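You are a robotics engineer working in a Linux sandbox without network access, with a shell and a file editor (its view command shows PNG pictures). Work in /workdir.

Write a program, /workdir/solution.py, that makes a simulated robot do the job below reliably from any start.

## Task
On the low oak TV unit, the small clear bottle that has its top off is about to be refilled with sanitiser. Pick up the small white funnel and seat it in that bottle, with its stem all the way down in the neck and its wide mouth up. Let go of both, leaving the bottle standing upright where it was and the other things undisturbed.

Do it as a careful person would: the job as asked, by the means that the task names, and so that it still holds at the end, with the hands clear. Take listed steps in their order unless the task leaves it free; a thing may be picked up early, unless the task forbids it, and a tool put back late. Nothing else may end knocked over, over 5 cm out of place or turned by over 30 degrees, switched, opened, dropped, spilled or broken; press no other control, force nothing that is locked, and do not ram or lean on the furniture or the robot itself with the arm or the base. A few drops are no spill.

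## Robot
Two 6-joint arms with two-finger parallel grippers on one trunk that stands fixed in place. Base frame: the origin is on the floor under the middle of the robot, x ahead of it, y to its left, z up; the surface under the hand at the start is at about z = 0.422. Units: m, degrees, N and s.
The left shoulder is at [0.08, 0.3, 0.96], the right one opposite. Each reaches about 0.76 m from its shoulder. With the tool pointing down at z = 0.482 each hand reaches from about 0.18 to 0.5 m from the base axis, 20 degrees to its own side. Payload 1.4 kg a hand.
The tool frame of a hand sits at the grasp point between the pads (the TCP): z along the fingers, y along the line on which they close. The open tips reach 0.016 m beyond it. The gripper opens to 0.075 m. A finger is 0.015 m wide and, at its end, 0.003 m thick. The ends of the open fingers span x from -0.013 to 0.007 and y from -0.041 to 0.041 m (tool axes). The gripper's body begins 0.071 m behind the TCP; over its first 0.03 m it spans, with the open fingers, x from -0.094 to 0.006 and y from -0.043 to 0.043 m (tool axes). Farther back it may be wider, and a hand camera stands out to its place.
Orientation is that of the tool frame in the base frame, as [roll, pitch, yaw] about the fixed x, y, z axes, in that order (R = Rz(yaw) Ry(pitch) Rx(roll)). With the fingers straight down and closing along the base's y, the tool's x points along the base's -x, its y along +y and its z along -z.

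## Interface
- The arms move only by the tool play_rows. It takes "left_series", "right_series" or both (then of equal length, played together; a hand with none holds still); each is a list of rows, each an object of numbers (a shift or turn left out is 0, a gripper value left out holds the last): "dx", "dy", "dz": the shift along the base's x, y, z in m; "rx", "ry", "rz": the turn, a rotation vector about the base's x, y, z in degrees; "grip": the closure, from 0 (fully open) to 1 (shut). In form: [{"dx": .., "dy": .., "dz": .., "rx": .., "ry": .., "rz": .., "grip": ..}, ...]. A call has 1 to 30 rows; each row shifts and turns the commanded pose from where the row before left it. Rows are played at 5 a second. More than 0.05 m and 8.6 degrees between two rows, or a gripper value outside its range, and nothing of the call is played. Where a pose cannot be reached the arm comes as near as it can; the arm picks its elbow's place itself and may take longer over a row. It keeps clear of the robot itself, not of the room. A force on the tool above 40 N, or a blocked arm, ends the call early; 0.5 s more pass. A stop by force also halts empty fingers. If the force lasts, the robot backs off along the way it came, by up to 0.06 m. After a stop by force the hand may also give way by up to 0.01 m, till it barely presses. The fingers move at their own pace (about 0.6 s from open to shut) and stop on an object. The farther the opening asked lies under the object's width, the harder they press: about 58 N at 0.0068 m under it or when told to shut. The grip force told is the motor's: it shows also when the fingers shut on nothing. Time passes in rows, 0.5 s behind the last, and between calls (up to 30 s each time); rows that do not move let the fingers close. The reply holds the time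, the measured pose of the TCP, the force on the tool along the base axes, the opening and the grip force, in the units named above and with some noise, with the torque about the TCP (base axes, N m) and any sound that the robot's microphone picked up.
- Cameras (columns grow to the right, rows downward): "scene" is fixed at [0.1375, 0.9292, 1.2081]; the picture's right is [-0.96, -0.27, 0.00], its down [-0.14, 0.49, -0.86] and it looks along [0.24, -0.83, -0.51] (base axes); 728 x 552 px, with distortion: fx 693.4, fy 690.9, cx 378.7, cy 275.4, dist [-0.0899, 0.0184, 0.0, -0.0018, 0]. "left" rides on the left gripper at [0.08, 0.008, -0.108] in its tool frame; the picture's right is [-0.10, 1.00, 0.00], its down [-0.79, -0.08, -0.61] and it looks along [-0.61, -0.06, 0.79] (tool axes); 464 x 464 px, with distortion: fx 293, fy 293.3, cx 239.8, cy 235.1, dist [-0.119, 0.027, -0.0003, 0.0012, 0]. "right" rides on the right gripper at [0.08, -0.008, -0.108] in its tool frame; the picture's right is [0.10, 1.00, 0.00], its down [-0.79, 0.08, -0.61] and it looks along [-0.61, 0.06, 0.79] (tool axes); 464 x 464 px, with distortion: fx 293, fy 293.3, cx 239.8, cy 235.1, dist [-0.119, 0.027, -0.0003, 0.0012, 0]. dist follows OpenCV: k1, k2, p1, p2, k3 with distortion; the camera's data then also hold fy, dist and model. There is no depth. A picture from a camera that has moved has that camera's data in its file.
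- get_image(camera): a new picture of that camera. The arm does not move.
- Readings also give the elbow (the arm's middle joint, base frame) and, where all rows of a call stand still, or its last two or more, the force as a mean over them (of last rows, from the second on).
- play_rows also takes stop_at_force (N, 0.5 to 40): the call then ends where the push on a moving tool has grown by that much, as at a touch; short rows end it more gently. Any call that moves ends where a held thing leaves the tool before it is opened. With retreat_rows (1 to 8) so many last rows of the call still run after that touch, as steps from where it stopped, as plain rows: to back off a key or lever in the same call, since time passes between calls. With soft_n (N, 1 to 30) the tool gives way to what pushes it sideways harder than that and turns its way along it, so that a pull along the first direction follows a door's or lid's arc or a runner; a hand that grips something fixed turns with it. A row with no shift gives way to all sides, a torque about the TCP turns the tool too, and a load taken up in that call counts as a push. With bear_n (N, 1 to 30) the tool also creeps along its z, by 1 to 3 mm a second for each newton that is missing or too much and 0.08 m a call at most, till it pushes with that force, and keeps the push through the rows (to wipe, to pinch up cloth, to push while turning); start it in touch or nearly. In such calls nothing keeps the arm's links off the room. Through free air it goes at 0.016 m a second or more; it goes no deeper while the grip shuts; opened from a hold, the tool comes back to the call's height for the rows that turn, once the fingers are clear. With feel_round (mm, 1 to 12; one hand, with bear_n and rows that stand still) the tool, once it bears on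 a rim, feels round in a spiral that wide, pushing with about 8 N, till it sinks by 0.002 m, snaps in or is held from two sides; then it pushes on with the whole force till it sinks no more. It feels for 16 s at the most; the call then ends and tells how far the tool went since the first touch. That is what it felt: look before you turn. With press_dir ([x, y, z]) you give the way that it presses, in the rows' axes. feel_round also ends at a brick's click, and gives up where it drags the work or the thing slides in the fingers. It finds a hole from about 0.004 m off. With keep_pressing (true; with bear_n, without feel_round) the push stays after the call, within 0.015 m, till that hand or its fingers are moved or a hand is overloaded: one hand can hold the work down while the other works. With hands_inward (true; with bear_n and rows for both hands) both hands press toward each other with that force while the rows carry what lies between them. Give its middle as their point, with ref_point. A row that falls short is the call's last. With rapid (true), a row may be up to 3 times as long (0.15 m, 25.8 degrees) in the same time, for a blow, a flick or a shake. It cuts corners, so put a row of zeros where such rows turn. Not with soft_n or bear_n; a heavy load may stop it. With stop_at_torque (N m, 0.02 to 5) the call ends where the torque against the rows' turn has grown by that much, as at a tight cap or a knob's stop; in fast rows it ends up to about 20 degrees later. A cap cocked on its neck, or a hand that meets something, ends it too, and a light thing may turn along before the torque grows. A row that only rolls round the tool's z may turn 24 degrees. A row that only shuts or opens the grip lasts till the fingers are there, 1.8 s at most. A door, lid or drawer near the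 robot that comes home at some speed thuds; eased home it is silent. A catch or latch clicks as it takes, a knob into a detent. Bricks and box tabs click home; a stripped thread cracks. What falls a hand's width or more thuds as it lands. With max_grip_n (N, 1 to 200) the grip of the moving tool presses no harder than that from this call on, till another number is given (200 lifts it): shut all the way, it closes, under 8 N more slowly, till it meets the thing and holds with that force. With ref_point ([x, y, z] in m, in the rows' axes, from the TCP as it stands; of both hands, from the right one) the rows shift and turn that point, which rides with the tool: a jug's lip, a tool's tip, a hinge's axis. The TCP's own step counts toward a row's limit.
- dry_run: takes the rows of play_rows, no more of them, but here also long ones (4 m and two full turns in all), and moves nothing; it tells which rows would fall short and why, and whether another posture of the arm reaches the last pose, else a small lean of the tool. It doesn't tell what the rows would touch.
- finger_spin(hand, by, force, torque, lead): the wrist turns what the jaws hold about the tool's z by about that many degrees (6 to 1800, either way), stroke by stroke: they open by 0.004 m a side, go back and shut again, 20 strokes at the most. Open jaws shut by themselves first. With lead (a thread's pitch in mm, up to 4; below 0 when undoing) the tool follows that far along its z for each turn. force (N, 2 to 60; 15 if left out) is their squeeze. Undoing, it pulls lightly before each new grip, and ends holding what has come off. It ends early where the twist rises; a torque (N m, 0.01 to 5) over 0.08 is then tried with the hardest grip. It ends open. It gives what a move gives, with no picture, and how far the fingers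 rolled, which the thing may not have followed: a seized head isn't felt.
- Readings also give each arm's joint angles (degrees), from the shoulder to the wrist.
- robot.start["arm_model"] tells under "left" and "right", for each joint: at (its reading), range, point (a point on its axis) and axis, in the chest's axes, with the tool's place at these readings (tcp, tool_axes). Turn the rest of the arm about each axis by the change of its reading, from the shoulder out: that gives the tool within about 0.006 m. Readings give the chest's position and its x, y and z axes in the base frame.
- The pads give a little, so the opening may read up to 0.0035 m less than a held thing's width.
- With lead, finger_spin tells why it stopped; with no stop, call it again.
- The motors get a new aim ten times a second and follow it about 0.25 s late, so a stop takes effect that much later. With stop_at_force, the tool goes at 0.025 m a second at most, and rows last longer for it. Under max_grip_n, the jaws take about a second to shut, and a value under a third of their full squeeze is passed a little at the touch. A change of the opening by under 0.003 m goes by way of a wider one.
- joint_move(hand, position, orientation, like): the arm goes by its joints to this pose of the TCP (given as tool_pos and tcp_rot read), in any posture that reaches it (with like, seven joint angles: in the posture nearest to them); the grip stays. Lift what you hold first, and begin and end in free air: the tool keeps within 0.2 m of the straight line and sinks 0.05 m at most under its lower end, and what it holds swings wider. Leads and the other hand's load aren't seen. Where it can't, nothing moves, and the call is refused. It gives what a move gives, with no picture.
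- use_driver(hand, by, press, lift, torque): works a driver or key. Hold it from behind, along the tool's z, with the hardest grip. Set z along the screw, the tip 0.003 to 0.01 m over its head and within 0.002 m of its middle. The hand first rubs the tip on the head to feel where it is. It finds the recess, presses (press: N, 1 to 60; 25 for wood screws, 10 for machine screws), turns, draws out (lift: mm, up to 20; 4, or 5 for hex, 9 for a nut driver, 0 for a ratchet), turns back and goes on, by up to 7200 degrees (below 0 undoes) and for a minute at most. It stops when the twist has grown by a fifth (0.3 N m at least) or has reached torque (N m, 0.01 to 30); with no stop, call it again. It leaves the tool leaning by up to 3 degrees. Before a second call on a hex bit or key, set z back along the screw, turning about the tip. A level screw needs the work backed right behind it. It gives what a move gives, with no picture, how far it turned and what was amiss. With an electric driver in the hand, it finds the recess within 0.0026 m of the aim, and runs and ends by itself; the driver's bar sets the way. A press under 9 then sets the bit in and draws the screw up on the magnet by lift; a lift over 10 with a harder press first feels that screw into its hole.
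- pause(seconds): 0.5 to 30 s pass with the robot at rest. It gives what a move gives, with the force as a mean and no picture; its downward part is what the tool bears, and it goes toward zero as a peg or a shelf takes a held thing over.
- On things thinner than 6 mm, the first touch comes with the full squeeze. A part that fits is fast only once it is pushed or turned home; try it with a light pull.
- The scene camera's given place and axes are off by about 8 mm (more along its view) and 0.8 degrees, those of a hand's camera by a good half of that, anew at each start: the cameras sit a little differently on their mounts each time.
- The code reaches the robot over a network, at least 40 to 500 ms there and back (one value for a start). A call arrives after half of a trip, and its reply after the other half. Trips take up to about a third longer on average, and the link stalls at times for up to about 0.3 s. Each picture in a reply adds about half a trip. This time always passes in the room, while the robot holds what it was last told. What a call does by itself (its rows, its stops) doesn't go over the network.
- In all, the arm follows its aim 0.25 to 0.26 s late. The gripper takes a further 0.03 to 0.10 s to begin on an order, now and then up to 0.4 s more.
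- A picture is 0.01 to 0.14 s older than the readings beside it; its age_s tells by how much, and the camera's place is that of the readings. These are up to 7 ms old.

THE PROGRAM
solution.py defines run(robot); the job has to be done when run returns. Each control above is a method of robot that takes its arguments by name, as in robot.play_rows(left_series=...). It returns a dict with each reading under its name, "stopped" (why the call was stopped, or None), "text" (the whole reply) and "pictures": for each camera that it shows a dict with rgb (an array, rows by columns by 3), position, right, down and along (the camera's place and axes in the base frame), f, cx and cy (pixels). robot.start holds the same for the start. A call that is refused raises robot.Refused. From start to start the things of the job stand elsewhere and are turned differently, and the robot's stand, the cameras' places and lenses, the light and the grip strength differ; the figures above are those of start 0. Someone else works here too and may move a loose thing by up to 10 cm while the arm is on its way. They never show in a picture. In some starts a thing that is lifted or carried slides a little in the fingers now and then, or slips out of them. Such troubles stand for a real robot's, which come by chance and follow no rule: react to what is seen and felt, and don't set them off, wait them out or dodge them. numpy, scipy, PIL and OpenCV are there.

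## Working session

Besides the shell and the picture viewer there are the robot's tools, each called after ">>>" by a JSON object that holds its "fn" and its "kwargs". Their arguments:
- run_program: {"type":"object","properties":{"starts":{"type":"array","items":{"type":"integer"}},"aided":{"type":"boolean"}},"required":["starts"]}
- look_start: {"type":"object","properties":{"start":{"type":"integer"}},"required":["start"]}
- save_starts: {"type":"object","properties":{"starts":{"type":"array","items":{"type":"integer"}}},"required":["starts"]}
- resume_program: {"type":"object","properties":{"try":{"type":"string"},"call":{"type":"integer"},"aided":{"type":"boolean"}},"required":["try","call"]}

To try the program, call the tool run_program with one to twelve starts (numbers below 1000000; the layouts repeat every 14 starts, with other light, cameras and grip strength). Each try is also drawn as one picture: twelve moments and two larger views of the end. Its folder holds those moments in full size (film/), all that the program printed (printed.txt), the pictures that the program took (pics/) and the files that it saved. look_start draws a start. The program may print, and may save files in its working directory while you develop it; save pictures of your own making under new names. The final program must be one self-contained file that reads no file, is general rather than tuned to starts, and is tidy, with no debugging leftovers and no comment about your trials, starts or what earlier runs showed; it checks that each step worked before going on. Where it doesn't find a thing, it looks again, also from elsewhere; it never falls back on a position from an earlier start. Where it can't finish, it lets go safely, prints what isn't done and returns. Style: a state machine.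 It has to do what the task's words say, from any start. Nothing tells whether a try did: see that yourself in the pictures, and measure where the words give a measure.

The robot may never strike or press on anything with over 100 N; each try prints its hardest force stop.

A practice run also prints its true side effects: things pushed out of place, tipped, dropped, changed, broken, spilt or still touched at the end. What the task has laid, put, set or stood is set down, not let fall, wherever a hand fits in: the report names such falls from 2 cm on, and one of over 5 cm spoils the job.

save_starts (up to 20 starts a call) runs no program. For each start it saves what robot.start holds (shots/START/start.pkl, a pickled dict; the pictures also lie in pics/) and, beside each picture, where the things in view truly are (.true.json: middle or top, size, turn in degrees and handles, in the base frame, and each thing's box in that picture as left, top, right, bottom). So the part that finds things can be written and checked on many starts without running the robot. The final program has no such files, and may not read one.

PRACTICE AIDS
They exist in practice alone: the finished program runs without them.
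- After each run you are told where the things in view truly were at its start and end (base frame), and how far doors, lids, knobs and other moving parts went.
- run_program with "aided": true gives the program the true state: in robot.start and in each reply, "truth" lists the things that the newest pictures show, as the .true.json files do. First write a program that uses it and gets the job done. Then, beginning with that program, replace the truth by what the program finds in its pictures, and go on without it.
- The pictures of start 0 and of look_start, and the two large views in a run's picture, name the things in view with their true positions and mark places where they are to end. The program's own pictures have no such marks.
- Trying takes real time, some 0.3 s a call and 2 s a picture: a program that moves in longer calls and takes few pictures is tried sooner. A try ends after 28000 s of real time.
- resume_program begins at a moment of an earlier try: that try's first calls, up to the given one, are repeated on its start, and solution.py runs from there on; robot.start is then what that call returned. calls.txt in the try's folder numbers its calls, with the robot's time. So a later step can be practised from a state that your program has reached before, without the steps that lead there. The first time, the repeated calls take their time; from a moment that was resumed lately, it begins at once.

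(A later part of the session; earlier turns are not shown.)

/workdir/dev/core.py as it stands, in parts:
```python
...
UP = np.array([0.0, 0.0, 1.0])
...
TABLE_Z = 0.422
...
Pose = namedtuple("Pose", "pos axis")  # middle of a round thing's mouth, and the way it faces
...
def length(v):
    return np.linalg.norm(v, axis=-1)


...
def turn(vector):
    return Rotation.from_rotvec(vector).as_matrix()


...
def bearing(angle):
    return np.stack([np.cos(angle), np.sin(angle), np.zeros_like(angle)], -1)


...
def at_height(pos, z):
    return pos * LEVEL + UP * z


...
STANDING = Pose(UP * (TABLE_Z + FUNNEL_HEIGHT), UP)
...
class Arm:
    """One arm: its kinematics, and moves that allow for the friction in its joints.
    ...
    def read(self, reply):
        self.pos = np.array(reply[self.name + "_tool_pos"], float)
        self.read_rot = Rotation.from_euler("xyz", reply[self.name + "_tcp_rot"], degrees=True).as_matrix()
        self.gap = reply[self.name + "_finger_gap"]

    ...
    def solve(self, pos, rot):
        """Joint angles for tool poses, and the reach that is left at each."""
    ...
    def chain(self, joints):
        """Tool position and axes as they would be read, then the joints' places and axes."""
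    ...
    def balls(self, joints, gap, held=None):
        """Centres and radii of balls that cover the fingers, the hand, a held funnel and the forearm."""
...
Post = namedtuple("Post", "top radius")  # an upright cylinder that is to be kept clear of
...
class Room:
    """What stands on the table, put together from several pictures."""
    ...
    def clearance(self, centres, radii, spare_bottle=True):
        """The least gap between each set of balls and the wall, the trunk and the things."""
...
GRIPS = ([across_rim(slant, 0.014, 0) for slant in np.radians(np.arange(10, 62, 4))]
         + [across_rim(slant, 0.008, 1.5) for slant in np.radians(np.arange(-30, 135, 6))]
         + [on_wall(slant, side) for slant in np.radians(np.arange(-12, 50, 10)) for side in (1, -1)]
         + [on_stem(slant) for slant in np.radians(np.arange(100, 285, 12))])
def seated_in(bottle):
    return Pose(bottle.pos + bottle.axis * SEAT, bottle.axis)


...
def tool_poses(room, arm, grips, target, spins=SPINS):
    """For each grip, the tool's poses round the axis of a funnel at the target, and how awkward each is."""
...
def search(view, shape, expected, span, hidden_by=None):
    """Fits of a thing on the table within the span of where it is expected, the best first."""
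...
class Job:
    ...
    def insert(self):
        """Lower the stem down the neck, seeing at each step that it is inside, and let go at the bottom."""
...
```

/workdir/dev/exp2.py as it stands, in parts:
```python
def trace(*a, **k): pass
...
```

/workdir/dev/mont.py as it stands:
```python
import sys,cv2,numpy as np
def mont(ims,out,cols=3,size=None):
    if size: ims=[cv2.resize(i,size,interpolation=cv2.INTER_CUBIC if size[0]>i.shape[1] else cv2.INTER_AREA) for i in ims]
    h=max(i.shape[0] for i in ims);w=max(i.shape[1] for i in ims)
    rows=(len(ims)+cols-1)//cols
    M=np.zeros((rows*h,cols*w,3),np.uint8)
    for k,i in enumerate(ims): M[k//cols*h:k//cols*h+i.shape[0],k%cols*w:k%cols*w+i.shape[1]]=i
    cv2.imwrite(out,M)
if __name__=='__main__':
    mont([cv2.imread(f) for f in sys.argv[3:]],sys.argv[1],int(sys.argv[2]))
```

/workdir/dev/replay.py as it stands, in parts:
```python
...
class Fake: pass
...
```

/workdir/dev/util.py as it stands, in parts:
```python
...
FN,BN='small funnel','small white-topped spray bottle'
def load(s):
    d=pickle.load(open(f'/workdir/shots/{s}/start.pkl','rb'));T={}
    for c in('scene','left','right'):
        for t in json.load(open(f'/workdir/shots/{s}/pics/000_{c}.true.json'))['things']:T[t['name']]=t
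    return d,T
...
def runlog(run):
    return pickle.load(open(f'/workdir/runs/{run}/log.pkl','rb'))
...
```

View /workdir/runs/015_start27/film.png

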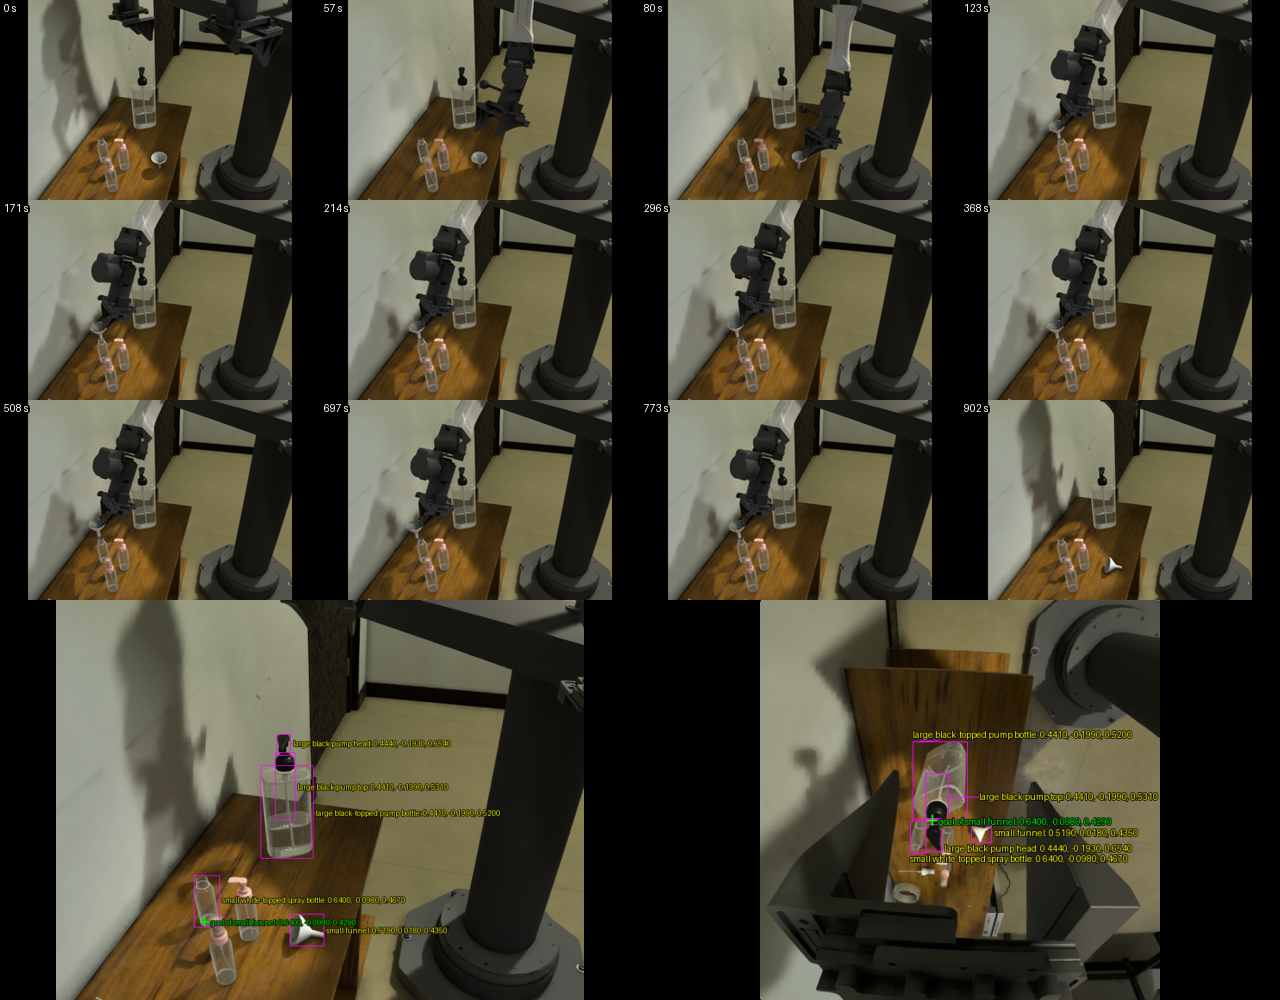

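```bash
cd /workdir && awk '/^== centre call 39/,/^== withdraw call 82/' runs/015_start27/trace.txt | grep -E "follow|centre" | cut -c1-150 | head -44; grep -B3 "stopped" runs/015_start27/trace.txt | cut -c1-200 | head -12; cat > /tmp/a.py <<'E'
import sys; sys.path.insert(0,'/workdir/dev')
from util import *
L=runlog('015_start27')
for n,(name,k,r) in enumerate(L['log'],1):
    if name=='play_rows' and (n in(36,38,40,41,42,45,60) or r['stopped']): print(n,r['right_joint angles'],r['right_force'],r['stopped'] and 'STOP')
print(np.degrees(Arm.__init__ and 0))
E
python3 /tmp/a.py
```

```text
== centre call 39 t=99 right [609.3 -94.8 581.4] gap 4.6 held [1.6 -20.4 15.5]<yaw -114 tilt 152>
  centre miss [11.5 -1.2]
  follow move [9.9 5.9 -3.7] miss [-0.7 0.0 0.2] jm [0.0 -0.0 -0.1 0.3 -0.1 0.3] lag [0.1 0.8 -0.3 0.1 -0.1 0.0]
  follow move [1.1 0.3 0.6] miss [1.0 -0.3 0.4] jm [-0.1 -0.1 0.3 -0.5 -0.0 -0.1] lag [0.1 0.9 -0.6 0.0 -0.2 0.1]
  follow move [-1.0 0.1 -0.6] miss [-1.0 -1.0 -2.1] jm [-0.0 0.2 -0.0 -0.1 -0.1 0.1] lag [0.1 0.7 -0.6 0.5 0.3 -0.0]
  follow move [-0.5 0.3 -0.3] miss [-0.1 0.4 0.1] jm [0.1 -0.1 0.2 -0.3 -0.1 -0.0] lag [0.0 0.8 -0.8 0.8 0.5 -0.0]
  centre miss [1.7 -1.6]
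  follow move [1.4 1.9 0.6] miss [2.9 1.3 1.6] jm [-0.0 0.1 -0.4 -0.4 0.1 -0.0] lag [0.1 0.9 -1.0 -0.1 0.1 -0.0]
  follow move [-2.6 -1.2 -1.3] miss [0.8 0.2 0.3] jm [-0.0 0.1 -0.3 0.1 0.1 -0.1] lag [0.2 0.8 -0.7 0.4 -0.1 0.0]
  follow move [-0.7 -0.3 -0.4] miss [-2.8 -0.7 -3.6] jm [0.1 0.1 0.6 -0.5 -0.1 -0.1] lag [0.1 0.7 -1.3 0.9 0.0 0.1]
  follow move [0.6 -0.1 0.3] miss [4.7 1.6 4.7] jm [-0.1 -0.1 -0.7 -0.0 0.0 0.0] lag [0.1 0.8 -0.6 0.1 -0.2 0.1]
  follow move [-2.5 -0.8 -1.3] miss [0.5 0.2 0.6] jm [-0.0 0.1 -0.5 0.5 0.1 0.1] lag [0.2 0.6 -0.1 -0.0 0.1 -0.0]
  centre miss [0.7 0.9]
  follow move [1.4 -0.1 0.8] miss [1.7 1.2 -0.5] jm [0.0 0.3 -0.2 -0.7 0.0 -0.0] lag [0.2 0.6 -0.5 0.3 -0.2 0.0]
  follow move [-2.8 -1.7 -1.5] miss [-0.4 0.4 1.1] jm [0.1 -0.1 -0.3 0.6 -0.1 0.0] lag [0.1 0.7 -0.3 -0.1 -0.1 0.0]
  follow move [1.4 0.3 0.8] miss [1.3 0.6 0.2] jm [0.0 0.2 -0.4 -0.1 -0.1 -0.0] lag [0.1 0.5 0.1 -0.3 -0.1 0.0]
  follow move [-1.5 -0.7 -0.8] miss [-4.9 -1.7 -4.8] jm [0.0 -0.1 1.1 -0.3 0.1 0.0] lag [0.0 0.5 -1.0 0.7 -0.1 -0.0]
  follow move [2.5 0.7 1.3] miss [1.7 0.6 0.8] jm [-0.0 -0.0 0.0 -0.5 0.0 -0.0] lag [0.1 0.5 -1.0 0.1 -0.2 0.0]
  centre miss [-1.0 -0.4]
  follow move [2.4 1.1 4.0] miss [5.1 1.8 6.4] jm [-0.0 -0.0 -1.4 0.9 -0.2 -0.0] lag [0.1 -0.8 -0.2 -0.6 -0.2 0.0]
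  follow move [-3.0 -0.5 -1.7] miss [-2.3 -0.4 -0.2] jm [0.1 -0.3 0.6 0.1 -0.2 0.1] lag [0.0 -0.4 -0.8 0.3 0.4 -0.1]
  follow move [2.8 0.9 1.5] miss [2.7 0.8 2.0] jm [0.0 -0.1 0.1 -0.7 -0.2 -0.1] lag [0.0 -0.3 -0.9 0.3 -0.0 0.0]
  follow move [-2.2 -0.6 -1.2] miss [0.6 -0.1 0.2] jm [-0.0 -0.1 0.2 -0.4 -0.0 0.0] lag [0.1 -0.3 -1.1 0.8 0.2 -0.0]
  follow move [-0.7 0.0 -0.4] miss [0.4 -0.3 0.8] jm [-0.0 0.1 -0.4 0.5 -0.1 0.0] lag [0.1 -0.3 -0.7 0.4 0.3 -0.0]
  follow move [0.2 0.5 0.1] miss [3.8 1.9 3.6] jm [0.0 0.1 -0.7 -0.1 -0.1 0.0] lag [0.1 -0.4 -0.0 -0.1 0.4 -0.1]
  centre miss [-1.1 -1.5]
  follow move [-6.1 -2.8 -10.4] miss [2.2 1.2 3.2] jm [0.0 -0.1 -0.6 0.4 -0.0 -0.1] lag [0.1 0.9 -0.4 0.0 0.3 -0.0]
  follow move [-2.5 -0.1 -1.4] miss [-7.2 -3.8 -9.3] jm [0.0 0.3 1.3 -0.6 -0.2 0.0] lag [0.1 0.5 -1.7 1.0 0.4 -0.0]
  follow move [2.2 1.5 1.1] miss [6.3 3.0 6.2] jm [0.0 -0.2 -0.5 -0.7 -0.1 0.1] lag [0.0 0.8 -1.2 0.2 0.5 -0.1]
  follow move [-3.8 -1.7 -2.0] miss [-0.1 1.2 0.4] jm [0.1 -0.0 -0.1 0.2 0.2 -0.0] lag [-0.0 0.8 -1.1 0.3 0.3 -0.1]
  follow move [0.5 -0.9 0.3] miss [1.2 0.2 -0.6] jm [-0.1 0.3 -0.4 -0.2 0.2 -0.1] lag [0.1 0.5 -0.7 0.1 -0.4 -0.0]
  follow move [-2.0 -0.8 -1.1] miss [0.5 -0.1 1.4] jm [-0.0 -0.1 -0.0 0.2 -0.1 0.1] lag [0.1 0.6 -0.7 0.3 0.0 -0.1]
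  centre miss [1.2 0.6]
  follow move [1.9 0.4 1.0] miss [5.0 2.3 2.4] jm [-0.0 0.4 -0.9 -0.6 0.1 -0.1] lag [0.1 0.6 -0.5 0.1 -0.3 -0.0]
  follow move [-4.9 -2.4 -2.6] miss [-1.8 -0.7 -2.2] jm [0.0 0.0 0.5 -0.3 -0.1 0.0] lag [0.1 0.6 -1.0 0.8 -0.2 -0.0]
  follow move [0.5 0.3 0.3] miss [1.7 0.2 -0.4] jm [-0.1 0.2 -0.0 -0.7 0.1 0.0] lag [0.1 0.4 -1.0 0.5 -0.2 -0.1]
  follow move [-2.7 -0.9 -1.4] miss [-0.2 0.7 1.1] jm [0.1 -0.2 0.2 0.1 -0.1 0.0] lag [0.0 0.6 -1.1 0.5 0.3 -0.1]
  follow move [1.1 0.0 0.6] miss [3.9 1.1 3.2] jm [-0.0 -0.2 -0.0 -0.7 -0.1 -0.1] lag [0.1 0.8 -1.1 0.3 -0.1 -0.0]
  centre miss [-1.8 -0.5]
  follow move [-2.7 -0.9 -1.5] miss [3.1 1.9 3.0] jm [0.1 0.3 -1.3 0.6 -0.2 0.0] lag [-0.0 0.5 -0.1 -0.1 0.4 -0.1]
  follow move [-1.7 -1.0 -0.9] miss [-5.9 -3.7 -6.8] jm [-0.1 0.1 1.0 -0.1 0.1 -0.0] lag [0.1 0.3 -1.1 0.6 -0.1 -0.1]
  follow move [2.3 1.7 1.1] miss [4.0 2.0 4.3] jm [0.1 -0.1 -0.7 -0.0 -0.2 -0.0] lag [0.0 0.4 -0.4 -0.4 0.4 -0.0]
  follow move [-1.9 -0.8 -1.0] miss [0.1 -0.5 1.1] jm [-0.1 -0.1 -0.1 0.4 0.1 0.0] lag [0.1 0.5 -0.3 0.0 0.4 -0.0]
  follow move [0.9 0.8 0.4] miss [1.6 0.6 1.1] jm [0.0 0.2 -0.5 0.1 -0.1 0.0] lag [0.1 0.3 0.2 -0.5 0.5 -0.1]
  neck depth -3.2 miss [-2.1 -1.7 3.2]
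  centre miss [3.2 -0.6]
  follow move [7.3 4.0 5.8] miss [-16.1 -7.1 -16.3] jm [0.1 -2.2 7.6 -2.4 -0.2 -0.2] lag [0.0 3.0 -8.0 2.8 0.0 0.3]
  stopped why (reply["stopped"])
<run_path>.Stopped: stopped in row 3 (right hand): the force on the tool passed its limit at 40 N (the readings are from after the stop); the commanded pose is now the measured one
--
  #541 track B 0.90 [641.4 -91.0 514.6][-0.1 0.1] d[2.5 1.7 -1.3]  TF[643, -95, 542] t2 TB[640, -98] t0
  neck depth -6.0 miss [2.4 0.6 6.0]
  centre miss [3.2 -0.5]
  stopped why reply["stopped"])
<run_path>.Stopped: stopped in row 12 (right hand): the force on the tool passed its limit at 40 N (the readings are from after the stop); the commanded pose is now the measured one
36 [24.8, 88.1, 0.0, 52.9, 8.4, 92.7, -57.6] [-7.2, -2.6, 2.9] None
38 [25.0, 91.9, 0.0, 49.1, 8.4, 93.1, -57.7] [-6.4, -3.3, 4.3] None
40 [25.1, 96.5, 0.0, 39.6, 13.6, 93.1, -57.3] [-5.9, -2.8, 5.9] None
41 [25.1, 96.5, 0.0, 39.6, 12.9, 93.2, -57.3] [0.8, 0.8, 0.0] None
42 [25.0, 96.6, 0.0, 40.0, 12.9, 93.1, -57.3] [0.2, 0.6, 0.7] None
45 [25.0, 96.5, 0.0, 40.1, 11.8, 92.5, -57.3] [-4.6, -1.7, 3.3] None
60 [25.1, 95.7, 0.0, 40.1, 12.3, 93.1, -57.2] [3.0, 1.2, -2.6] None
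151 [24.6, 105.0, 0.0, 24.6, 28.0, 92.0, -57.8] [6.4, 3.7, -5.8] STOP
542 [25.7, 104.6, 0.0, 25.5, 23.1, 94.9, -55.2] [8.7, 3.8, -6.4] STOP
0.0
```

```bash
cd /workdir && cat > /tmp/a.py <<'E'
import sys; sys.path.insert(0,'/workdir/dev')
from util import *
L=runlog('015_start27')
for n,(name,k,r) in enumerate(L['log'],1):
    if (44<=n<=70 or 147<=n<=152):
        if name=='play_rows':
            R=np.array([[row.get(c,0) for c in('dx','dy','dz','rx','ry','rz')] for row in k['right_series']]); s=R.sum(0)
            print(n,len(R),s[:3]*1000,np.round(s[3:],2),r['right_joint angles'],r['right_force'],'%.1f'%r['clock'])
        else: print(n,'look',r.get('right_joint angles'))
print(L['log'][45][2]['text'])
E
python3 /tmp/a.py
```

```text
44 look None
45 3 [6.8 3.9 3.5] [ 1.  -1.8  0.1] [25.0, 96.5, 0.0, 40.1, 11.8, 92.5, -57.3] [-4.6, -1.7, 3.3] 108.5
46 3 [-4.3 -2.4 -2.3] [-0.6  1.1 -0.1] [25.0, 96.5, 0.0, 40.0, 12.4, 92.5, -57.3] [-3.1, -1.0, 0.9] 109.7
47 3 [-1.  -0.3 -0.5] [-0.1  0.3  0. ] [25.1, 96.6, 0.0, 40.7, 12.2, 92.5, -57.3] [-6.0, -2.8, 2.2] 110.9
48 3 [3.8 0.7 2. ] [ 0.2 -1.1 -0.2] [25.1, 96.5, 0.0, 39.9, 12.1, 92.6, -57.3] [-6.0, -3.2, 3.7] 112.1
49 3 [-4.2 -0.2 -2.3] [-0.   1.2  0.3] [25.0, 96.6, 0.0, 39.4, 13.3, 92.5, -57.3] [-4.6, -2.9, 2.0] 113.3
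50 look None
51 3 [4.  0.3 2.2] [ 0.1 -1.1 -0.3] [25.0, 96.7, 0.0, 39.8, 11.9, 92.6, -57.3] [-2.8, -1.3, 1.7] 114.8
52 4 [-3.4 -2.  -1.7] [-0.5  0.9 -0.1] [25.1, 96.7, 0.0, 39.4, 13.3, 92.9, -57.3] [-6.4, -3.3, 3.5] 116.2
53 3 [2.6 0.6 1.4] [ 0.1 -0.7 -0.1] [25.1, 96.9, 0.0, 39.2, 12.7, 93.0, -57.3] [3.1, 1.8, -1.2] 117.5
54 3 [-4.3 -1.6 -2.2] [-0.4  1.1  0.1] [25.2, 96.9, 0.0, 40.0, 13.1, 93.0, -57.3] [-1.5, -1.5, 1.0] 118.7
55 3 [6.7 2.3 3.5] [ 0.6 -1.8 -0.1] [25.1, 96.9, 0.0, 40.1, 11.9, 93.0, -57.3] [-1.1, -0.4, 0.5] 119.9
56 look None
57 4 [11.7  5.5 20.1] [ 0.8 -1.8 -0. ] [25.0, 96.2, 0.0, 39.3, 12.4, 93.1, -57.3] [4.0, 2.2, -3.2] 121.6
58 4 [-6.8 -1.1 -3.9] [-0.3  1.9  0.4] [25.1, 95.8, 0.0, 40.0, 13.4, 92.9, -57.2] [0.1, -1.3, -1.8] 123.0
59 3 [5.8 0.5 3.4] [ 0.1 -1.6 -0.4] [25.1, 95.8, 0.0, 39.9, 12.0, 93.2, -57.3] [4.3, 1.5, -2.7] 124.2
60 3 [-3.  -0.2 -1.8] [-0.   0.8  0.2] [25.1, 95.7, 0.0, 40.1, 12.3, 93.1, -57.2] [3.0, 1.2, -2.6] 125.4
61 3 [-0.7  0.  -0.4] [0.  0.2 0.1] [25.1, 95.7, 0.0, 39.9, 12.8, 93.1, -57.2] [6.4, 3.1, -4.5] 126.6
62 3 [2.1 1.4 1.1] [ 0.4 -0.5  0.1] [25.1, 95.6, 0.0, 39.5, 12.4, 93.0, -57.2] [5.2, 1.2, -3.1] 127.8
63 look None
64 6 [-10.8  -5.1 -18.5] [-0.8  1.6  0. ] [25.1, 96.3, 0.0, 39.5, 12.5, 93.0, -57.3] [-7.3, -3.1, 3.5] 129.9
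65 3 [-3.9 -1.1 -2. ] [-0.3  1.1  0.1] [25.1, 96.7, 0.0, 40.9, 12.4, 92.7, -57.3] [2.3, 1.3, -1.5] 131.2
66 3 [7.2 3.9 3.8] [ 1.  -1.9  0.1] [25.2, 96.5, 0.0, 40.2, 11.4, 92.8, -57.1] [-8.5, -4.1, 5.5] 132.3
67 4 [-4.5 -2.1 -2.4] [-0.6  1.2  0. ] [25.2, 96.5, 0.0, 40.2, 12.4, 92.5, -57.1] [-5.4, -2.3, 3.2] 133.7
68 3 [ 2.2 -1.6  1.3] [-0.5 -0.7 -0.4] [25.1, 96.6, 0.0, 40.1, 12.0, 92.7, -57.2] [4.3, 1.7, -2.0] 134.9
69 3 [-3.4 -0.6 -1.9] [-0.1  0.9  0.2] [25.1, 96.5, 0.0, 39.9, 12.8, 92.7, -57.2] [-5.0, -1.4, 3.3] 136.1
70 look None
147 3 [6.1 2.8 2.9] [ 0.7 -1.6  0. ] [24.5, 100.7, 0.0, 30.7, 19.4, 91.4, -58.2] [0.1, 0.1, -0.6] 226.9
148 4 [-3.5 -3.4 -1.5] [-0.9  0.8 -0.3] [24.6, 100.8, 0.0, 30.5, 20.7, 91.8, -58.0] [6.3, 3.6, -4.4] 228.3
149 look None
150 22 [-0.5  2.  -2.1] [-0.5  1.  -0.2] [24.7, 104.6, 0.0, 24.1, 26.3, 92.0, -58.1] [-12.4, -5.7, 5.9] 236.8
151 8 [31.5 14.5 57.1] [ 2.3 -5.  -0. ] [24.6, 105.0, 0.0, 24.6, 28.0, 92.0, -57.8] [6.4, 3.7, -5.8] 237.9
152 5 [0. 0. 0.] [0. 0. 0.] [24.6, 105.4, 0.0, 25.2, 27.7, 92.0, -57.8] [8.2, 3.4, -6.1] 239.5
clock: 109.7
left_tool_pos: [0.3093, 0.3295, 0.7988]
left_tcp_rot: [-179.3, 3.7, 145.5]
left_force: [-1.6, -0.5, 0.4]
left_mean force: [-1.43, -0.01, 0.88]
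left_ft_torque: [0.02, -0.03, 0.04]
left_finger_gap: 0.0751
left_grip_force: 0.1
left_joint angles: [-2.5, 15.6, 0.0, 131.4, 30.4, 87.2, -37.0]
left_elbow: [0.1481, 0.3032, 1.2156]
right_tool_pos: [0.6196, -0.0874, 0.5768]
right_tcp_rot: [-152.1, 14.3, -94.8]
right_force: [-3.1, -1.0, 0.9]
right_mean force: [-2.97, -1.07, 1.76]
right_ft_torque: [0.05, -0.03, -0.02]
right_finger_gap: 0.0046
right_grip_force: 8.5
right_joint angles: [25.0, 96.5, 0.0, 40.0, 12.4, 92.5, -57.3]
right_elbow: [0.3162, -0.1804, 0.9287]
right joints allow a turn about the tool's z of: [180.0, -60.0]
chest position: [-0.0001, 0.0001, 0.96]
chest axes: [[1.0, 0.0, 0.0], [0.0, 1.0, 0.0], [0.0, 0.0, 1.0]]
```

```bash
cd /workdir && cat > /tmp/a.py <<'E'
import sys; sys.path.insert(0,'/workdir/dev')
from util import *
for run in sorted(glob.glob('/workdir/runs/015*')):
    run=os.path.basename(run); L=runlog(run); S=L['start']; out=[]; out2=[]
    for n in range(1,len(L['log'])):
        name,k,r=L['log'][n]; pn,pk,pr=L['log'][n-1]
        if name=='get_image' and k['camera']!='scene' and pn=='play_rows' and k['camera']+'_series' in pk:
            a=k['camera']
            def pose(q): return np.array(q[a+'_tool_pos']),Rotation.from_euler('xyz',q[a+'_tcp_rot'],degrees=True).as_matrix()
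            p0,R0=pose(S); cp=(np.array(S['pictures'][a]['position'])-p0)@R0
            p,R=pose(pr); d=np.array(r['pictures'][a]['position'])-(p+R@cp)
            out.append((pr[a+'_joint angles'][3],length(d)*1000))
        if name=='play_rows':
            for a in('left','right'):
                if a+'_series' not in k and pn=='play_rows' and a+'_series' not in pk: out2.append(length(np.array(r[a+'_tool_pos'])-pr[a+'_tool_pos'])*1000)
    o=np.array(out); print(run,'idle arm moves',np.percentile(out2,[50,90,100]),*['el%d-%d n%d %s'%(lo,hi,m.sum(),np.percentile(o[m,1],[50,90])) for lo,hi in((0,45),(45,65),(65,180)) for m in[(o[:,0]>lo)&(o[:,0]<=hi)] if m.any()])
E
python3 /tmp/a.py
```

```text
015_start16 idle arm moves [0.  0.1 0.2] el0-45 n27 [0.8 1. ] el45-65 n12 [0.9 1. ] el65-180 n24 [0.4 0.9]
015_start17 idle arm moves [0.  0.1 0.5] el45-65 n4 [0.4 0.6] el65-180 n37 [0.5 1.2]
015_start20 idle arm moves [0.  0.1 0.4] el65-180 n30 [0.4 0.7]
015_start22 idle arm moves [0.  0.1 0.5] el45-65 n25 [0.9 1.2] el65-180 n32 [0.7 0.9]
015_start25 idle arm moves [0.  0.1 1.2] el0-45 n13 [1.  1.1] el45-65 n4 [0.9 1. ] el65-180 n14 [0.9 1.2]
015_start27 idle arm moves [0.  0.  0.2] el0-45 n65 [1.  1.2] el45-65 n73 [1.  1.3] el65-180 n14 [0.9 1.3]
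015_start39 idle arm moves [0.  0.1 0.4] el45-65 n23 [1.1 1.4] el65-180 n56 [0.8 1.3]
015_start6 idle arm moves [0.  0.1 0.1] el45-65 n4 [0.5 0.8] el65-180 n15 [0.6 0.8]
```

```bash
cd /workdir && cat > /tmp/a.py <<'E'
import sys; sys.path.insert(0,'/workdir/dev')
from util import *
rows=[]; still=[]
for run in sorted(glob.glob('/workdir/runs/01[05]*')):
    run=os.path.basename(run); L=runlog(run); last={a:np.array(L['start'][a+'_joint angles']) for a in('left','right')}
    for n,(name,k,r) in enumerate(L['log']):
        if name!='play_rows': continue
        a='left' if 'left_series' in k else 'right'; q=np.array(r[a+'_joint angles']); d=q-last[a]; last[a]=q
        R=np.array([[row.get(c,0) for c in('dx','dy','dz','rx','ry','rz')] for row in k[a+'_series']]); s=R.sum(0)
        if not R.any(): still.append((q[3],d[1],d[3],d[4])); continue
        ratio=length(s[:3])/max(np.radians(length(s[3:])),1e-9)
        if length(s[:3])<.012 and .17<ratio<.27 and len(R)<=4: rows.append((q[3],length(s[3:]),d[1],d[3],d[4],int(run[:3]),int(run.split('t')[-1])))
rows=np.array(rows); still=np.array(still); np.set_printoptions(precision=2)
print('still',len(still),np.abs(still[:,1:]).mean(0),np.abs(still[:,1:]).max(0))
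for st in sorted(set(map(tuple,rows[:,5:]))):
    m=(rows[:,5:]==st).all(1); print(st,m.sum(),'elbow',np.median(rows[m,0]),'rms d shoulder/elbow',np.sqrt((rows[m,2:4]**2).mean(0)),'step',np.median(rows[m,1]).round(2))
for lo,hi in((0,35),(35,45),(45,55),(55,70),(70,180)):
  for a,b in((0,.4),(.4,1),(1,9)):
    m=(rows[:,0]>lo)&(rows[:,0]<=hi)&(rows[:,1]>a)&(rows[:,1]<=b)
    if m.sum()>2: print(lo,hi,'step',a,b,m.sum(),np.sqrt((rows[m,2:4]**2).mean(0)))
E
python3 /tmp/a.py | sed 's/np.float64//g'
```

```text
still 193 [0.06 0.09 0.13] [0.7 1.4 1.1]
((10.0), (8.0)) 8 elbow 66.4 rms d shoulder/elbow [0.09 0.13] step 0.74
((10.0), (11.0)) 17 elbow 47.6 rms d shoulder/elbow [0.1  0.26] step 0.77
((10.0), (14.0)) 5 elbow 61.9 rms d shoulder/elbow [0.04 0.04] step 1.11
((10.0), (15.0)) 15 elbow 100.3 rms d shoulder/elbow [0.06 0.17] step 0.98
((10.0), (16.0)) 19 elbow 39.8 rms d shoulder/elbow [0.18 0.43] step 0.95
((10.0), (18.0)) 3 elbow 89.2 rms d shoulder/elbow [0.12 0.19] step 0.56
((10.0), (19.0)) 11 elbow 55.7 rms d shoulder/elbow [0.18 0.37] step 1.07
((10.0), (21.0)) 16 elbow 82.4 rms d shoulder/elbow [0.07 0.18] step 1.09
((15.0), (6.0)) 1 elbow 79.7 rms d shoulder/elbow [0.1 0.1] step 1.25
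((15.0), (16.0)) 63 elbow 32.7 rms d shoulder/elbow [0.35 0.9 ] step 1.16
((15.0), (17.0)) 17 elbow 112.6 rms d shoulder/elbow [0.08 0.21] step 1.04
((15.0), (20.0)) 28 elbow 79.95 rms d shoulder/elbow [0.1  0.16] step 0.95
((15.0), (22.0)) 45 elbow 53.1 rms d shoulder/elbow [0.1  0.29] step 0.89
((15.0), (25.0)) 32 elbow 34.8 rms d shoulder/elbow [0.44 0.97] step 1.22
((15.0), (27.0)) 340 elbow 43.849999999999994 rms d shoulder/elbow [0.16 0.5 ] step 1.05
((15.0), (39.0)) 51 elbow 63.9 rms d shoulder/elbow [0.19 0.31] step 0.92
0 35 step 0 0.4 8 [0.3  0.56]
0 35 step 0.4 1 23 [0.42 0.91]
0 35 step 1 9 53 [0.44 1.1 ]
35 45 step 0 0.4 24 [0.11 0.34]
35 45 step 0.4 1 89 [0.14 0.46]
35 45 step 1 9 114 [0.2  0.66]
45 55 step 0 0.4 18 [0.09 0.25]
45 55 step 0.4 1 72 [0.1 0.3]
45 55 step 1 9 85 [0.09 0.35]
55 70 step 0 0.4 19 [0.06 0.12]
55 70 step 0.4 1 30 [0.06 0.22]
55 70 step 1 9 47 [0.13 0.33]
70 180 step 0 0.4 5 [0.23 0.18]
70 180 step 0.4 1 41 [0.14 0.19]
70 180 step 1 9 43 [0.18 0.2 ]
```

```bash
cd /workdir && for r in 015_start27 015_start22 015_start16; do echo $r; python3 - $r <<'E'
import sys,re
L=open(f'/workdir/runs/{sys.argv[1]}/trace.txt').read().split('\n')
for i,l in enumerate(L):
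    if l.startswith('== enter'):
        c=L[i-1].strip(); out=[l.split()[3],c[12:]]
        for m in L[i+1:i+7]:
            if m.startswith('=='): out.append(m.split()[1]); break
            if 'follow' in m: out.append('jm'+re.search(r'jm (\[.*?\])',m).group(1))
            if 'track B' in m: out.append('B'+re.search(r' d(\[.*?\])',m).group(1)+m[m.index('TF'):].replace(' ',''))
            if 'neck' in m: out.append(m.strip()[5:])
            if 'range' in m: out.append(m.strip()[11:])
        print(*out)
E
done
```

```text
015_start27
181 [0.3 -0.2] jm[0.0 -1.3 -0.5 0.4 -0.1 0.0] B[-0.1 -0.4 -0.4]TF[645,-94,547]t1TB[640,-98]t0 depth -11.0 miss [5.6 2.6 11.0]  6.0 withdraw
206 [0.2 0.5] jm[0.1 -1.4 -0.1 0.5 -0.1 -0.1] B[-0.4 -0.1 -0.5]TF[643,-96,550]t1TB[640,-98]t0 depth -9.3 miss [5.7 3.5 9.3]  6.0 withdraw
231 [0.8 -0.0] jm[-0.0 -1.1 -0.3 -0.1 -0.1 -0.0] B[-0.0 -0.3 -0.8]TF[644,-97,550]t1TB[640,-98]t0 depth -9.6 miss [6.0 2.6 9.6]  6.0 withdraw
265 [0.8 0.1] jm[0.1 -0.7 -0.8 0.2 0.0 -0.1] B[-0.2 0.3 -0.6]TF[644,-94,543]t1TB[640,-98]t0 depth -7.1 miss [5.1 2.9 7.1]  6.0 withdraw
283 [-0.1 -0.4] jm[0.1 -1.0 -0.3 0.3 -0.1 0.0] B[0.1 0.2 -0.6]TF[640,-99,547]t1TB[640,-98]t0 depth -6.8 miss [3.0 1.1 6.8]  6.0 withdraw
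324 [0.8 0.0] jm[0.1 -1.1 -0.2 0.2 -0.1 -0.1] B[-0.2 0.8 -0.7]TF[641,-97,548]t1TB[640,-98]t0 depth -7.2 miss [4.3 2.3 7.2]  6.0 withdraw
351 [0.2 0.3] jm[0.0 -1.0 -0.8 0.8 -0.0 -0.1] B[-0.0 -0.3 -0.8]TF[642,-97,550]t1TB[640,-98]t0 depth -8.9 miss [5.0 2.9 8.9]  6.0 withdraw
371 [0.3 -0.1] jm[-0.0 -0.9 -1.5 0.8 0.0 -0.1] B[0.0 -0.6 -0.9]TF[645,-95,552]t1TB[640,-98]t0 depth -11.4 miss [8.6 4.1 11.4]  6.0 withdraw
402 [-0.0 0.5] jm[0.1 -1.1 -0.7 0.9 -0.1 -0.1] B[-0.2 0.1 -1.0]TF[642,-95,544]t1TB[640,-98]t0 depth -8.6 miss [2.7 2.0 8.6]  6.0 withdraw
418 [-0.1 0.2] jm[0.0 -0.8 -0.3 0.2 -0.0 0.0] B[0.3 -0.5 -0.7]TF[641,-96,546]t1TB[640,-98]t0 depth -6.0 miss [3.9 2.7 6.0]  6.0 withdraw
446 [-0.2 -0.7] jm[0.1 -0.6 -0.3 -0.5 -0.1 -0.0] B[0.5 0.4 -0.9]TF[641,-98,545]t1TB[640,-98]t0 depth -4.5 miss [4.0 1.6 4.5]  6.0 withdraw
488 [-0.7 -0.8] jm[0.1 -0.9 -0.8 0.1 -0.3 -0.1] B[-0.4 -0.0 -0.6]TF[645,-97,550]t2TB[640,-98]t0 depth -9.1 miss [8.8 2.7 9.1]  6.0 withdraw
515 [0.1 0.4] jm[0.1 -0.8 -0.7 0.0 0.1 -0.0] B[0.4 -0.4 -0.9]TF[641,-96,548]t2TB[640,-98]t0 depth -7.8 miss [4.3 3.3 7.8]  6.0 withdraw
569 [0.4 0.4] jm[0.0 -1.0 -0.2 -0.1 -0.1 0.0] B[-0.2 -0.4 -0.9]TF[646,-94,543]t1TB[640,-98]t0 depth -7.4 miss [5.8 3.4 7.4]  6.0 withdraw
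582 [0.3 0.3] jm[0.0 -0.8 -0.7 0.2 -0.1 -0.0] B[-0.2 -0.4 -0.2]TF[643,-97,547]t1TB[640,-98]t0 depth -6.7 miss [4.9 3.0 6.7]  6.0 withdraw
604 [0.2 0.5] jm[0.1 -0.6 -0.5 -0.1 -0.2 -0.0] B[-0.3 0.6 -0.7]TF[642,-98,546]t1TB[640,-98]t0 depth -5.1 miss [4.3 2.4 5.1]  6.0 withdraw
629 [0.5 0.1] jm[0.1 -1.0 -0.3 -0.1 -0.1 -0.1] B[-0.4 0.6 -0.4]TF[641,-98,547]t0TB[640,-98]t0 depth -6.9 miss [3.5 1.7 6.9]  6.0 withdraw
665 [0.4 -0.5] jm[0.0 -1.2 0.2 -0.6 -0.0 -0.1] B[0.2 -0.2 -0.3]TF[645,-97,548]t1TB[640,-98]t0 depth -7.5 miss [6.8 2.8 7.5]  6.0 withdraw
015_start22
98 [0.4 0.5] jm[0.0 0.1 -1.1 -0.2 0.1 0.2] B[-0.2 0.1 -0.4]TF[560,-89,536]t1TB[557,-91]t0 depth 0.2 miss [3.6 2.2 -0.0]  -0.3 withdraw
109 [0.2 -0.4] jm[-0.0 -0.3 -0.2 -0.7 -0.0 0.0] B[1.3 -0.4 -0.2]TF[560,-91,537]t2TB[557,-91]t1 depth 0.0 miss [2.3 0.1 -0.0]  -0.4 withdraw
140 [0.0 -1.0] jm[0.1 0.1 -1.0 0.8 0.1 0.0] B[-1.8 -0.7 -0.8]TF[556,-91,535]t6TB[556,-91]t1 depth 2.1 miss [-1.1 -0.3 -0.0]  -4.2 withdraw
161 [0.1 -0.1] jm[0.1 -0.3 -0.9 0.5 0.1 0.0] B[0.2 0.3 -0.8]TF[562,-87,536]t2TB[557,-91]t1 depth -1.7 miss [3.5 1.7 1.7]  -1.0 withdraw
173 [0.2 -0.8] jm[-0.1 0.2 -0.5 -0.1 0.1 0.1] B[-0.7 -0.7 -0.1]TF[556,-91,531]t5TB[556,-91]t0 depth 5.5 miss [-1.1 -0.4 -0.0] insert
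015_start16
84 [0.3 -0.1] jm[0.0 0.3 -2.0 1.2 0.0 -0.1] B[0.1 0.4 -0.1]TF[622,-84,537]t2TB[621,-85]t0 depth -1.2 miss [1.1 0.8 1.2]  2.6 withdraw
160 [0.9 0.4] jm[-0.1 -0.1 0.1 -1.3 -0.1 -0.1] B[-0.3 -0.0 -0.5]TF[621,-85,536]t6TB[621,-84]t0 depth 1.4 miss [1.0 -1.8 -0.0]  -0.4 withdraw
173 [0.1 -0.7] jm[-0.1 -0.4 0.2 -1.0 0.2 -0.1] B[0.5 -1.0 -0.5]TF[625,-84,536]t1TB[621,-85]t0 depth -0.8 miss [2.5 1.2 0.8]  1.5 withdraw
181 [0.2 -0.3] jm[-0.1 -0.2 -0.2 -0.6 0.6 -0.1] B[-0.4 -0.7 -1.2]TF[620,-83,536]t1TB[621,-85]t0 depth 0.1 miss [0.3 1.9 0.0]  1.3 withdraw
202 [-0.1 0.2] jm[0.0 0.1 -0.2 -0.1 -0.1 -0.1] B[-0.6 -0.7 -1.2]TF[619,-85,532]t3TB[620,-85]t0 depth 4.2 miss [-3.0 -0.5 0.0] insert
```

```bash
cd /workdir && cat > dev/t_torque.py <<'E'
from replay import *
def series(run,side):
    L=runlog(run); r=Fake(); r.start=dict(L['start']); r.start['pictures']={c:dict(p,rgb=np.zeros((8,8,3),np.uint8)) for c,p in L['start']['pictures'].items()}
    a=Arm(r,side); P,R=a.pos.copy(),a.read_rot.copy(); out=[]
    for n,(name,k,rep) in enumerate(L['log'],1):
        if name!='play_rows' or side+'_series' not in k: continue
        for row in k[side+'_series']:
            P=P+[row.get(c,0) for c in('dx','dy','dz')]; R=turn(np.radians([row.get(c,0) for c in('rx','ry','rz')]))@R
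        a.read(rep)
        if rep['stopped']: P,R=a.pos.copy(),a.read_rot.copy()
        q=a.joints; aim=a.solve(P,R)[0]; pos,rot,places,axes=a.chain(q)
        F=np.array(rep.get(side+'_mean force',rep[side+'_force'])); T=np.array(rep[side+'_ft_torque'])
        tau=np.cross(axes,pos-places)@F+axes@T
        out.append(np.r_[n,np.degrees(q),np.degrees(aim-q),tau,bool(rep['stopped'])])
    return np.array(out)
if __name__=='__main__':
    np.set_printoptions(precision=2)
    S=series(sys.argv[1],sys.argv[2])
    for s in S[(S[:,0]>=int(sys.argv[3]))&(S[:,0]<=int(sys.argv[4]))]: print(int(s[0]),s[2:5].round(1),'lag',s[7:13],'tau',s[13:19])
    m=S[:,0]<(S[S[:,19]>0,0].min() if S[:,19].any() else 1e9)
    for j in range(6): 
        c=np.polyfit(S[m,13+j],S[m,7+j],1); print(j,'lag = %.2f tau + %.2f'%tuple(c),'corr %.2f'%np.corrcoef(S[m,13+j],S[m,7+j])[0,1],'resid %.2f'%np.std(S[m,7+j]-np.polyval(c,S[m,13+j])),'sd lag %.2f'%S[m,7+j].std())
E
cd dev && python3 t_torque.py 015_start27 right 45 70; python3 t_torque.py 015_start22 right 0 0;  python3 t_torque.py 015_start20 left 0 0
```

```text
45 [96.5 26.4 25.5] lag [ 0.13  0.9  -0.98 -0.1   0.09 -0.03] tau [-0.22  0.21  0.9   0.85 -0.25  0.09]
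46 [96.6 26.2 26.3] lag [ 0.16  0.8  -0.71  0.37 -0.09  0.02] tau [ 0.01  0.14  0.51  0.45 -0.07  0.11]
47 [96.7 26.8 26. ] lag [ 0.09  0.7  -1.35  0.91  0.02  0.08] tau [-0.19  0.2   0.44  0.37 -0.1   0.03]
48 [96.6 26.1 25.9] lag [ 0.15  0.77 -0.64  0.06 -0.22  0.07] tau [-0.16  0.46  1.35  1.21 -0.27  0.17]
49 [96.7 25.6 27. ] lag [ 0.17  0.64 -0.12 -0.03  0.13 -0.02] tau [-0.19  0.27  0.8   0.72 -0.22  0.1 ]
51 [96.7 26.  25.7] lag [ 0.17  0.62 -0.54  0.28 -0.21  0.05] tau [-0.07 -0.24 -0.15 -0.08 -0.03 -0.04]
52 [96.7 25.7 27.1] lag [ 0.09  0.67 -0.27 -0.13 -0.1   0.  ] tau [-0.34  0.75  1.69  1.47 -0.38  0.21]
53 [96.9 25.3 26.6] lag [ 0.07  0.46  0.11 -0.32 -0.12  0.01] tau [ 0.3  -0.73 -1.11 -0.87  0.23 -0.11]
54 [96.8 26.4 26.7] lag [ 0.05  0.54 -1.    0.74 -0.09 -0.01] tau [-0.01  0.27  0.38  0.29 -0.03  0.02]
55 [96.8 26.5 25.5] lag [ 0.08  0.54 -1.03  0.06 -0.24  0.02] tau [ 0.05  0.1   0.29  0.27 -0.01  0.03]
57 [96.2 25.6 26.2] lag [ 0.15 -0.8  -0.16 -0.57 -0.19  0.02] tau [ 0.09  0.96  0.45  0.1   0.13 -0.04]
58 [95.8 26.2 27.1] lag [ 0.05 -0.45 -0.8   0.3   0.36 -0.07] tau [-0.23  0.68  0.5   0.27 -0.07 -0.01]
59 [95.7 26.3 25.6] lag [ 0.04 -0.34 -0.89  0.27 -0.04  0.03] tau [-0.05  0.12 -0.57 -0.61  0.23 -0.11]
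60 [95.7 26.5 25.9] lag [ 0.07 -0.27 -1.11  0.81  0.24 -0.01] tau [-0.01  0.42 -0.13 -0.3   0.09 -0.04]
61 [95.7 26.2 26.5] lag [ 0.1  -0.32 -0.72  0.35  0.3  -0.04] tau [-0.   -0.03 -1.06 -1.08  0.26 -0.18]
62 [95.8 25.5 26.3] lag [ 0.07 -0.38 -0.01 -0.12  0.36 -0.09] tau [ 0.2  -0.41 -1.16 -1.04  0.25 -0.19]
64 [96.3 25.8 26.2] lag [ 0.08  0.87 -0.36  0.02  0.33 -0.02] tau [-0.39  0.54  1.64  1.48 -0.44  0.16]
65 [96.7 27.1 26.3] lag [ 0.07  0.54 -1.67  1.04  0.36 -0.03] tau [ 0.37 -0.26 -1.02 -0.95  0.28 -0.11]
66 [96.4 26.6 24.9] lag [ 0.04  0.77 -1.18  0.23  0.48 -0.14] tau [-0.47  0.51  1.09  0.91 -0.33  0.08]
67 [96.4 26.5 26.2] lag [-0.01  0.78 -1.05  0.29  0.27 -0.13] tau [-0.28  0.89  1.49  1.18 -0.28  0.16]
68 [96.7 26.1 25.9] lag [ 0.06  0.48 -0.67  0.11 -0.38 -0.05] tau [ 0.26 -0.36 -0.85 -0.73  0.23 -0.1 ]
69 [96.6 26.1 26.7] lag [ 0.07  0.63 -0.65  0.29  0.01 -0.1 ] tau [-0.07 -0.12  0.37  0.43 -0.13  0.04]
0 lag = -0.04 tau + 0.01 corr -0.14 resid 0.08 sd lag 0.08
1 lag = -0.09 tau + 0.41 corr -0.09 resid 0.58 sd lag 0.58
2 lag = -0.22 tau + -0.55 corr -0.23 resid 0.88 sd lag 0.90
3 lag = -0.02 tau + 0.20 corr -0.03 resid 0.52 sd lag 0.52
4 lag = -0.05 tau + 0.10 corr -0.05 resid 0.25 sd lag 0.25
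5 lag = -0.05 tau + -0.08 corr -0.04 resid 0.14 sd lag 0.14
0 lag = -0.17 tau + -0.04 corr -0.32 resid 0.17 sd lag 0.17
1 lag = -0.71 tau + -0.03 corr -0.65 resid 0.57 sd lag 0.75
2 lag = -0.06 tau + 0.27 corr -0.17 resid 0.32 sd lag 0.32
3 lag = -0.14 tau + -0.16 corr -0.26 resid 0.38 sd lag 0.39
4 lag = -0.25 tau + 0.01 corr -0.19 resid 0.34 sd lag 0.34
5 lag = -0.29 tau + 0.05 corr -0.17 resid 0.26 sd lag 0.27
0 lag = -0.66 tau + -0.04 corr -0.74 resid 0.11 sd lag 0.16
1 lag = -0.72 tau + -0.18 corr -0.77 resid 0.44 sd lag 0.70
2 lag = -0.23 tau + 0.04 corr -0.56 resid 0.22 sd lag 0.26
3 lag = -0.08 tau + 0.11 corr -0.11 resid 0.35 sd lag 0.36
4 lag = 0.13 tau + 0.09 corr 0.05 resid 0.24 sd lag 0.24
5 lag = 0.13 tau + -0.06 corr 0.03 resid 0.21 sd lag 0.21
```

```bash
cd /workdir && cat > dev/t_opts.py <<'E'
from replay import *
def true_room(s):
    d,T=load(s); room=Room.__new__(Room); c=lambda n:np.array(T[n]['centre'])
    room.funnel=Pose(at_height(c(FN),STANDING.pos[2]),UP); room.bottle=Pose(at_height(c(BN),.513),UP)
    p=c('large black-topped pump bottle'); room.posts=[Post(at_height(p,TABLE_Z+.2),.045),Post(at_height(p,TABLE_Z+.25),.035)]
    room.posts+=[Post(at_height(c(n),.546),.018) for n in('small pink-topped lotion bottle','small pink-topped spray bottle')]
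    r=Fake(); r.start=d; return room,[Arm(r,'left'),Arm(r,'right')],p
def name(g): return ('A' if g.opening>.03 else 'B' if g.seats else 'C')+'%d'%round(np.degrees(np.arctan2(-g.hold.axis[0],-g.hold.axis[2])))+('' if g.opening>.03 else '+-'[int(g.hold.axis[1]>0)])+("'" if g.cost==1.5 else '')
if __name__=='__main__':
    for s,wall in((13,None),(11,None),(2,None)):
        room,arms,p=true_room(s); away=bearing(np.radians(-45.)); 
        room.wall=(away,float(sys.argv[1])+p@away); a=arms[1]; print('layout',s,'wall',room.wall[1],'bottle to wall',room.wall[1]-room.bottle.pos@away)
        pos,rots,costs=tool_poses(room,a,GRIPS,seated_in(room.bottle)); out=[]
        for g in range(len(GRIPS)):
            if not np.isfinite(costs[g].min()): continue
            k=costs[g].argmin(); q,sp=a.solve(pos[g,k],rots[g,k]); gap=room.clearance(*a.balls(q[None],GRIPS[g].opening),False)[0]
            ok=np.isfinite(costs[g]); best=np.degrees(a.solve(pos[g,ok],rots[g,ok])[0][:,2]).max()
            out.append((costs[g,k]+GRIPS[g].cost,name(GRIPS[g]),np.degrees(q).round(),'spare %.0f gap %.0f'%(sp*1000,gap*1000),'max elbow %.0f'%best))
        for o in sorted(out,key=lambda o:o[0])[:9]: print(' %.1f'%o[0],*o[1:])
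E
cd dev; grep -h "room F" ../runs/01[015]_start{27,39,25,16,11,13,41}/trace.txt 2>/dev/null | sed -E "s/.*'\[([0-9.]+) ([-0-9.]+) 622.0\]'.*\((-?[0-9]+), np.float64\(([0-9.]+)\)\).*/\1 \2 \3 \4/" | awk '{a=$3*3.14159/180; printf "%s:%.0f ", $3, $4*1000-($1*cos(a)+$2*sin(a))}'; echo; python3 t_opts.py 0.185
```

```text
-44:192 -43:196 -46:187 -44:189 -44:187 -44:186 -44:189 -43:194 -44:187 -44:189 -44:194 -46:188 -44:195 -44:188 -43:188 -44:185 -44:187 -46:193 -44:186 -46:193 -46:192 -46:193 -44:187 -44:195 -44:184 -46:190 -44:181 -44:189 Traceback (most recent call last):
  File "/workdir/dev/t_opts.py", line 11, in <module>
    room,arms,p=true_room(s); away=bearing(np.radians(-45.));
                ~~~~~~~~~^^^
  File "/workdir/dev/t_opts.py", line 6, in true_room
    room.posts+=[Post(at_height(c(n),.546),.018) for n in('small pink-topped lotion bottle','small pink-topped spray bottle')]
                                ~^^^
  File "/workdir/dev/t_opts.py", line 3, in <lambda>
    d,T=load(s); room=Room.__new__(Room); c=lambda n:np.array(T[n]['centre'])
                                                              ~^^^
KeyError: 'small pink-topped spray bottle'
```

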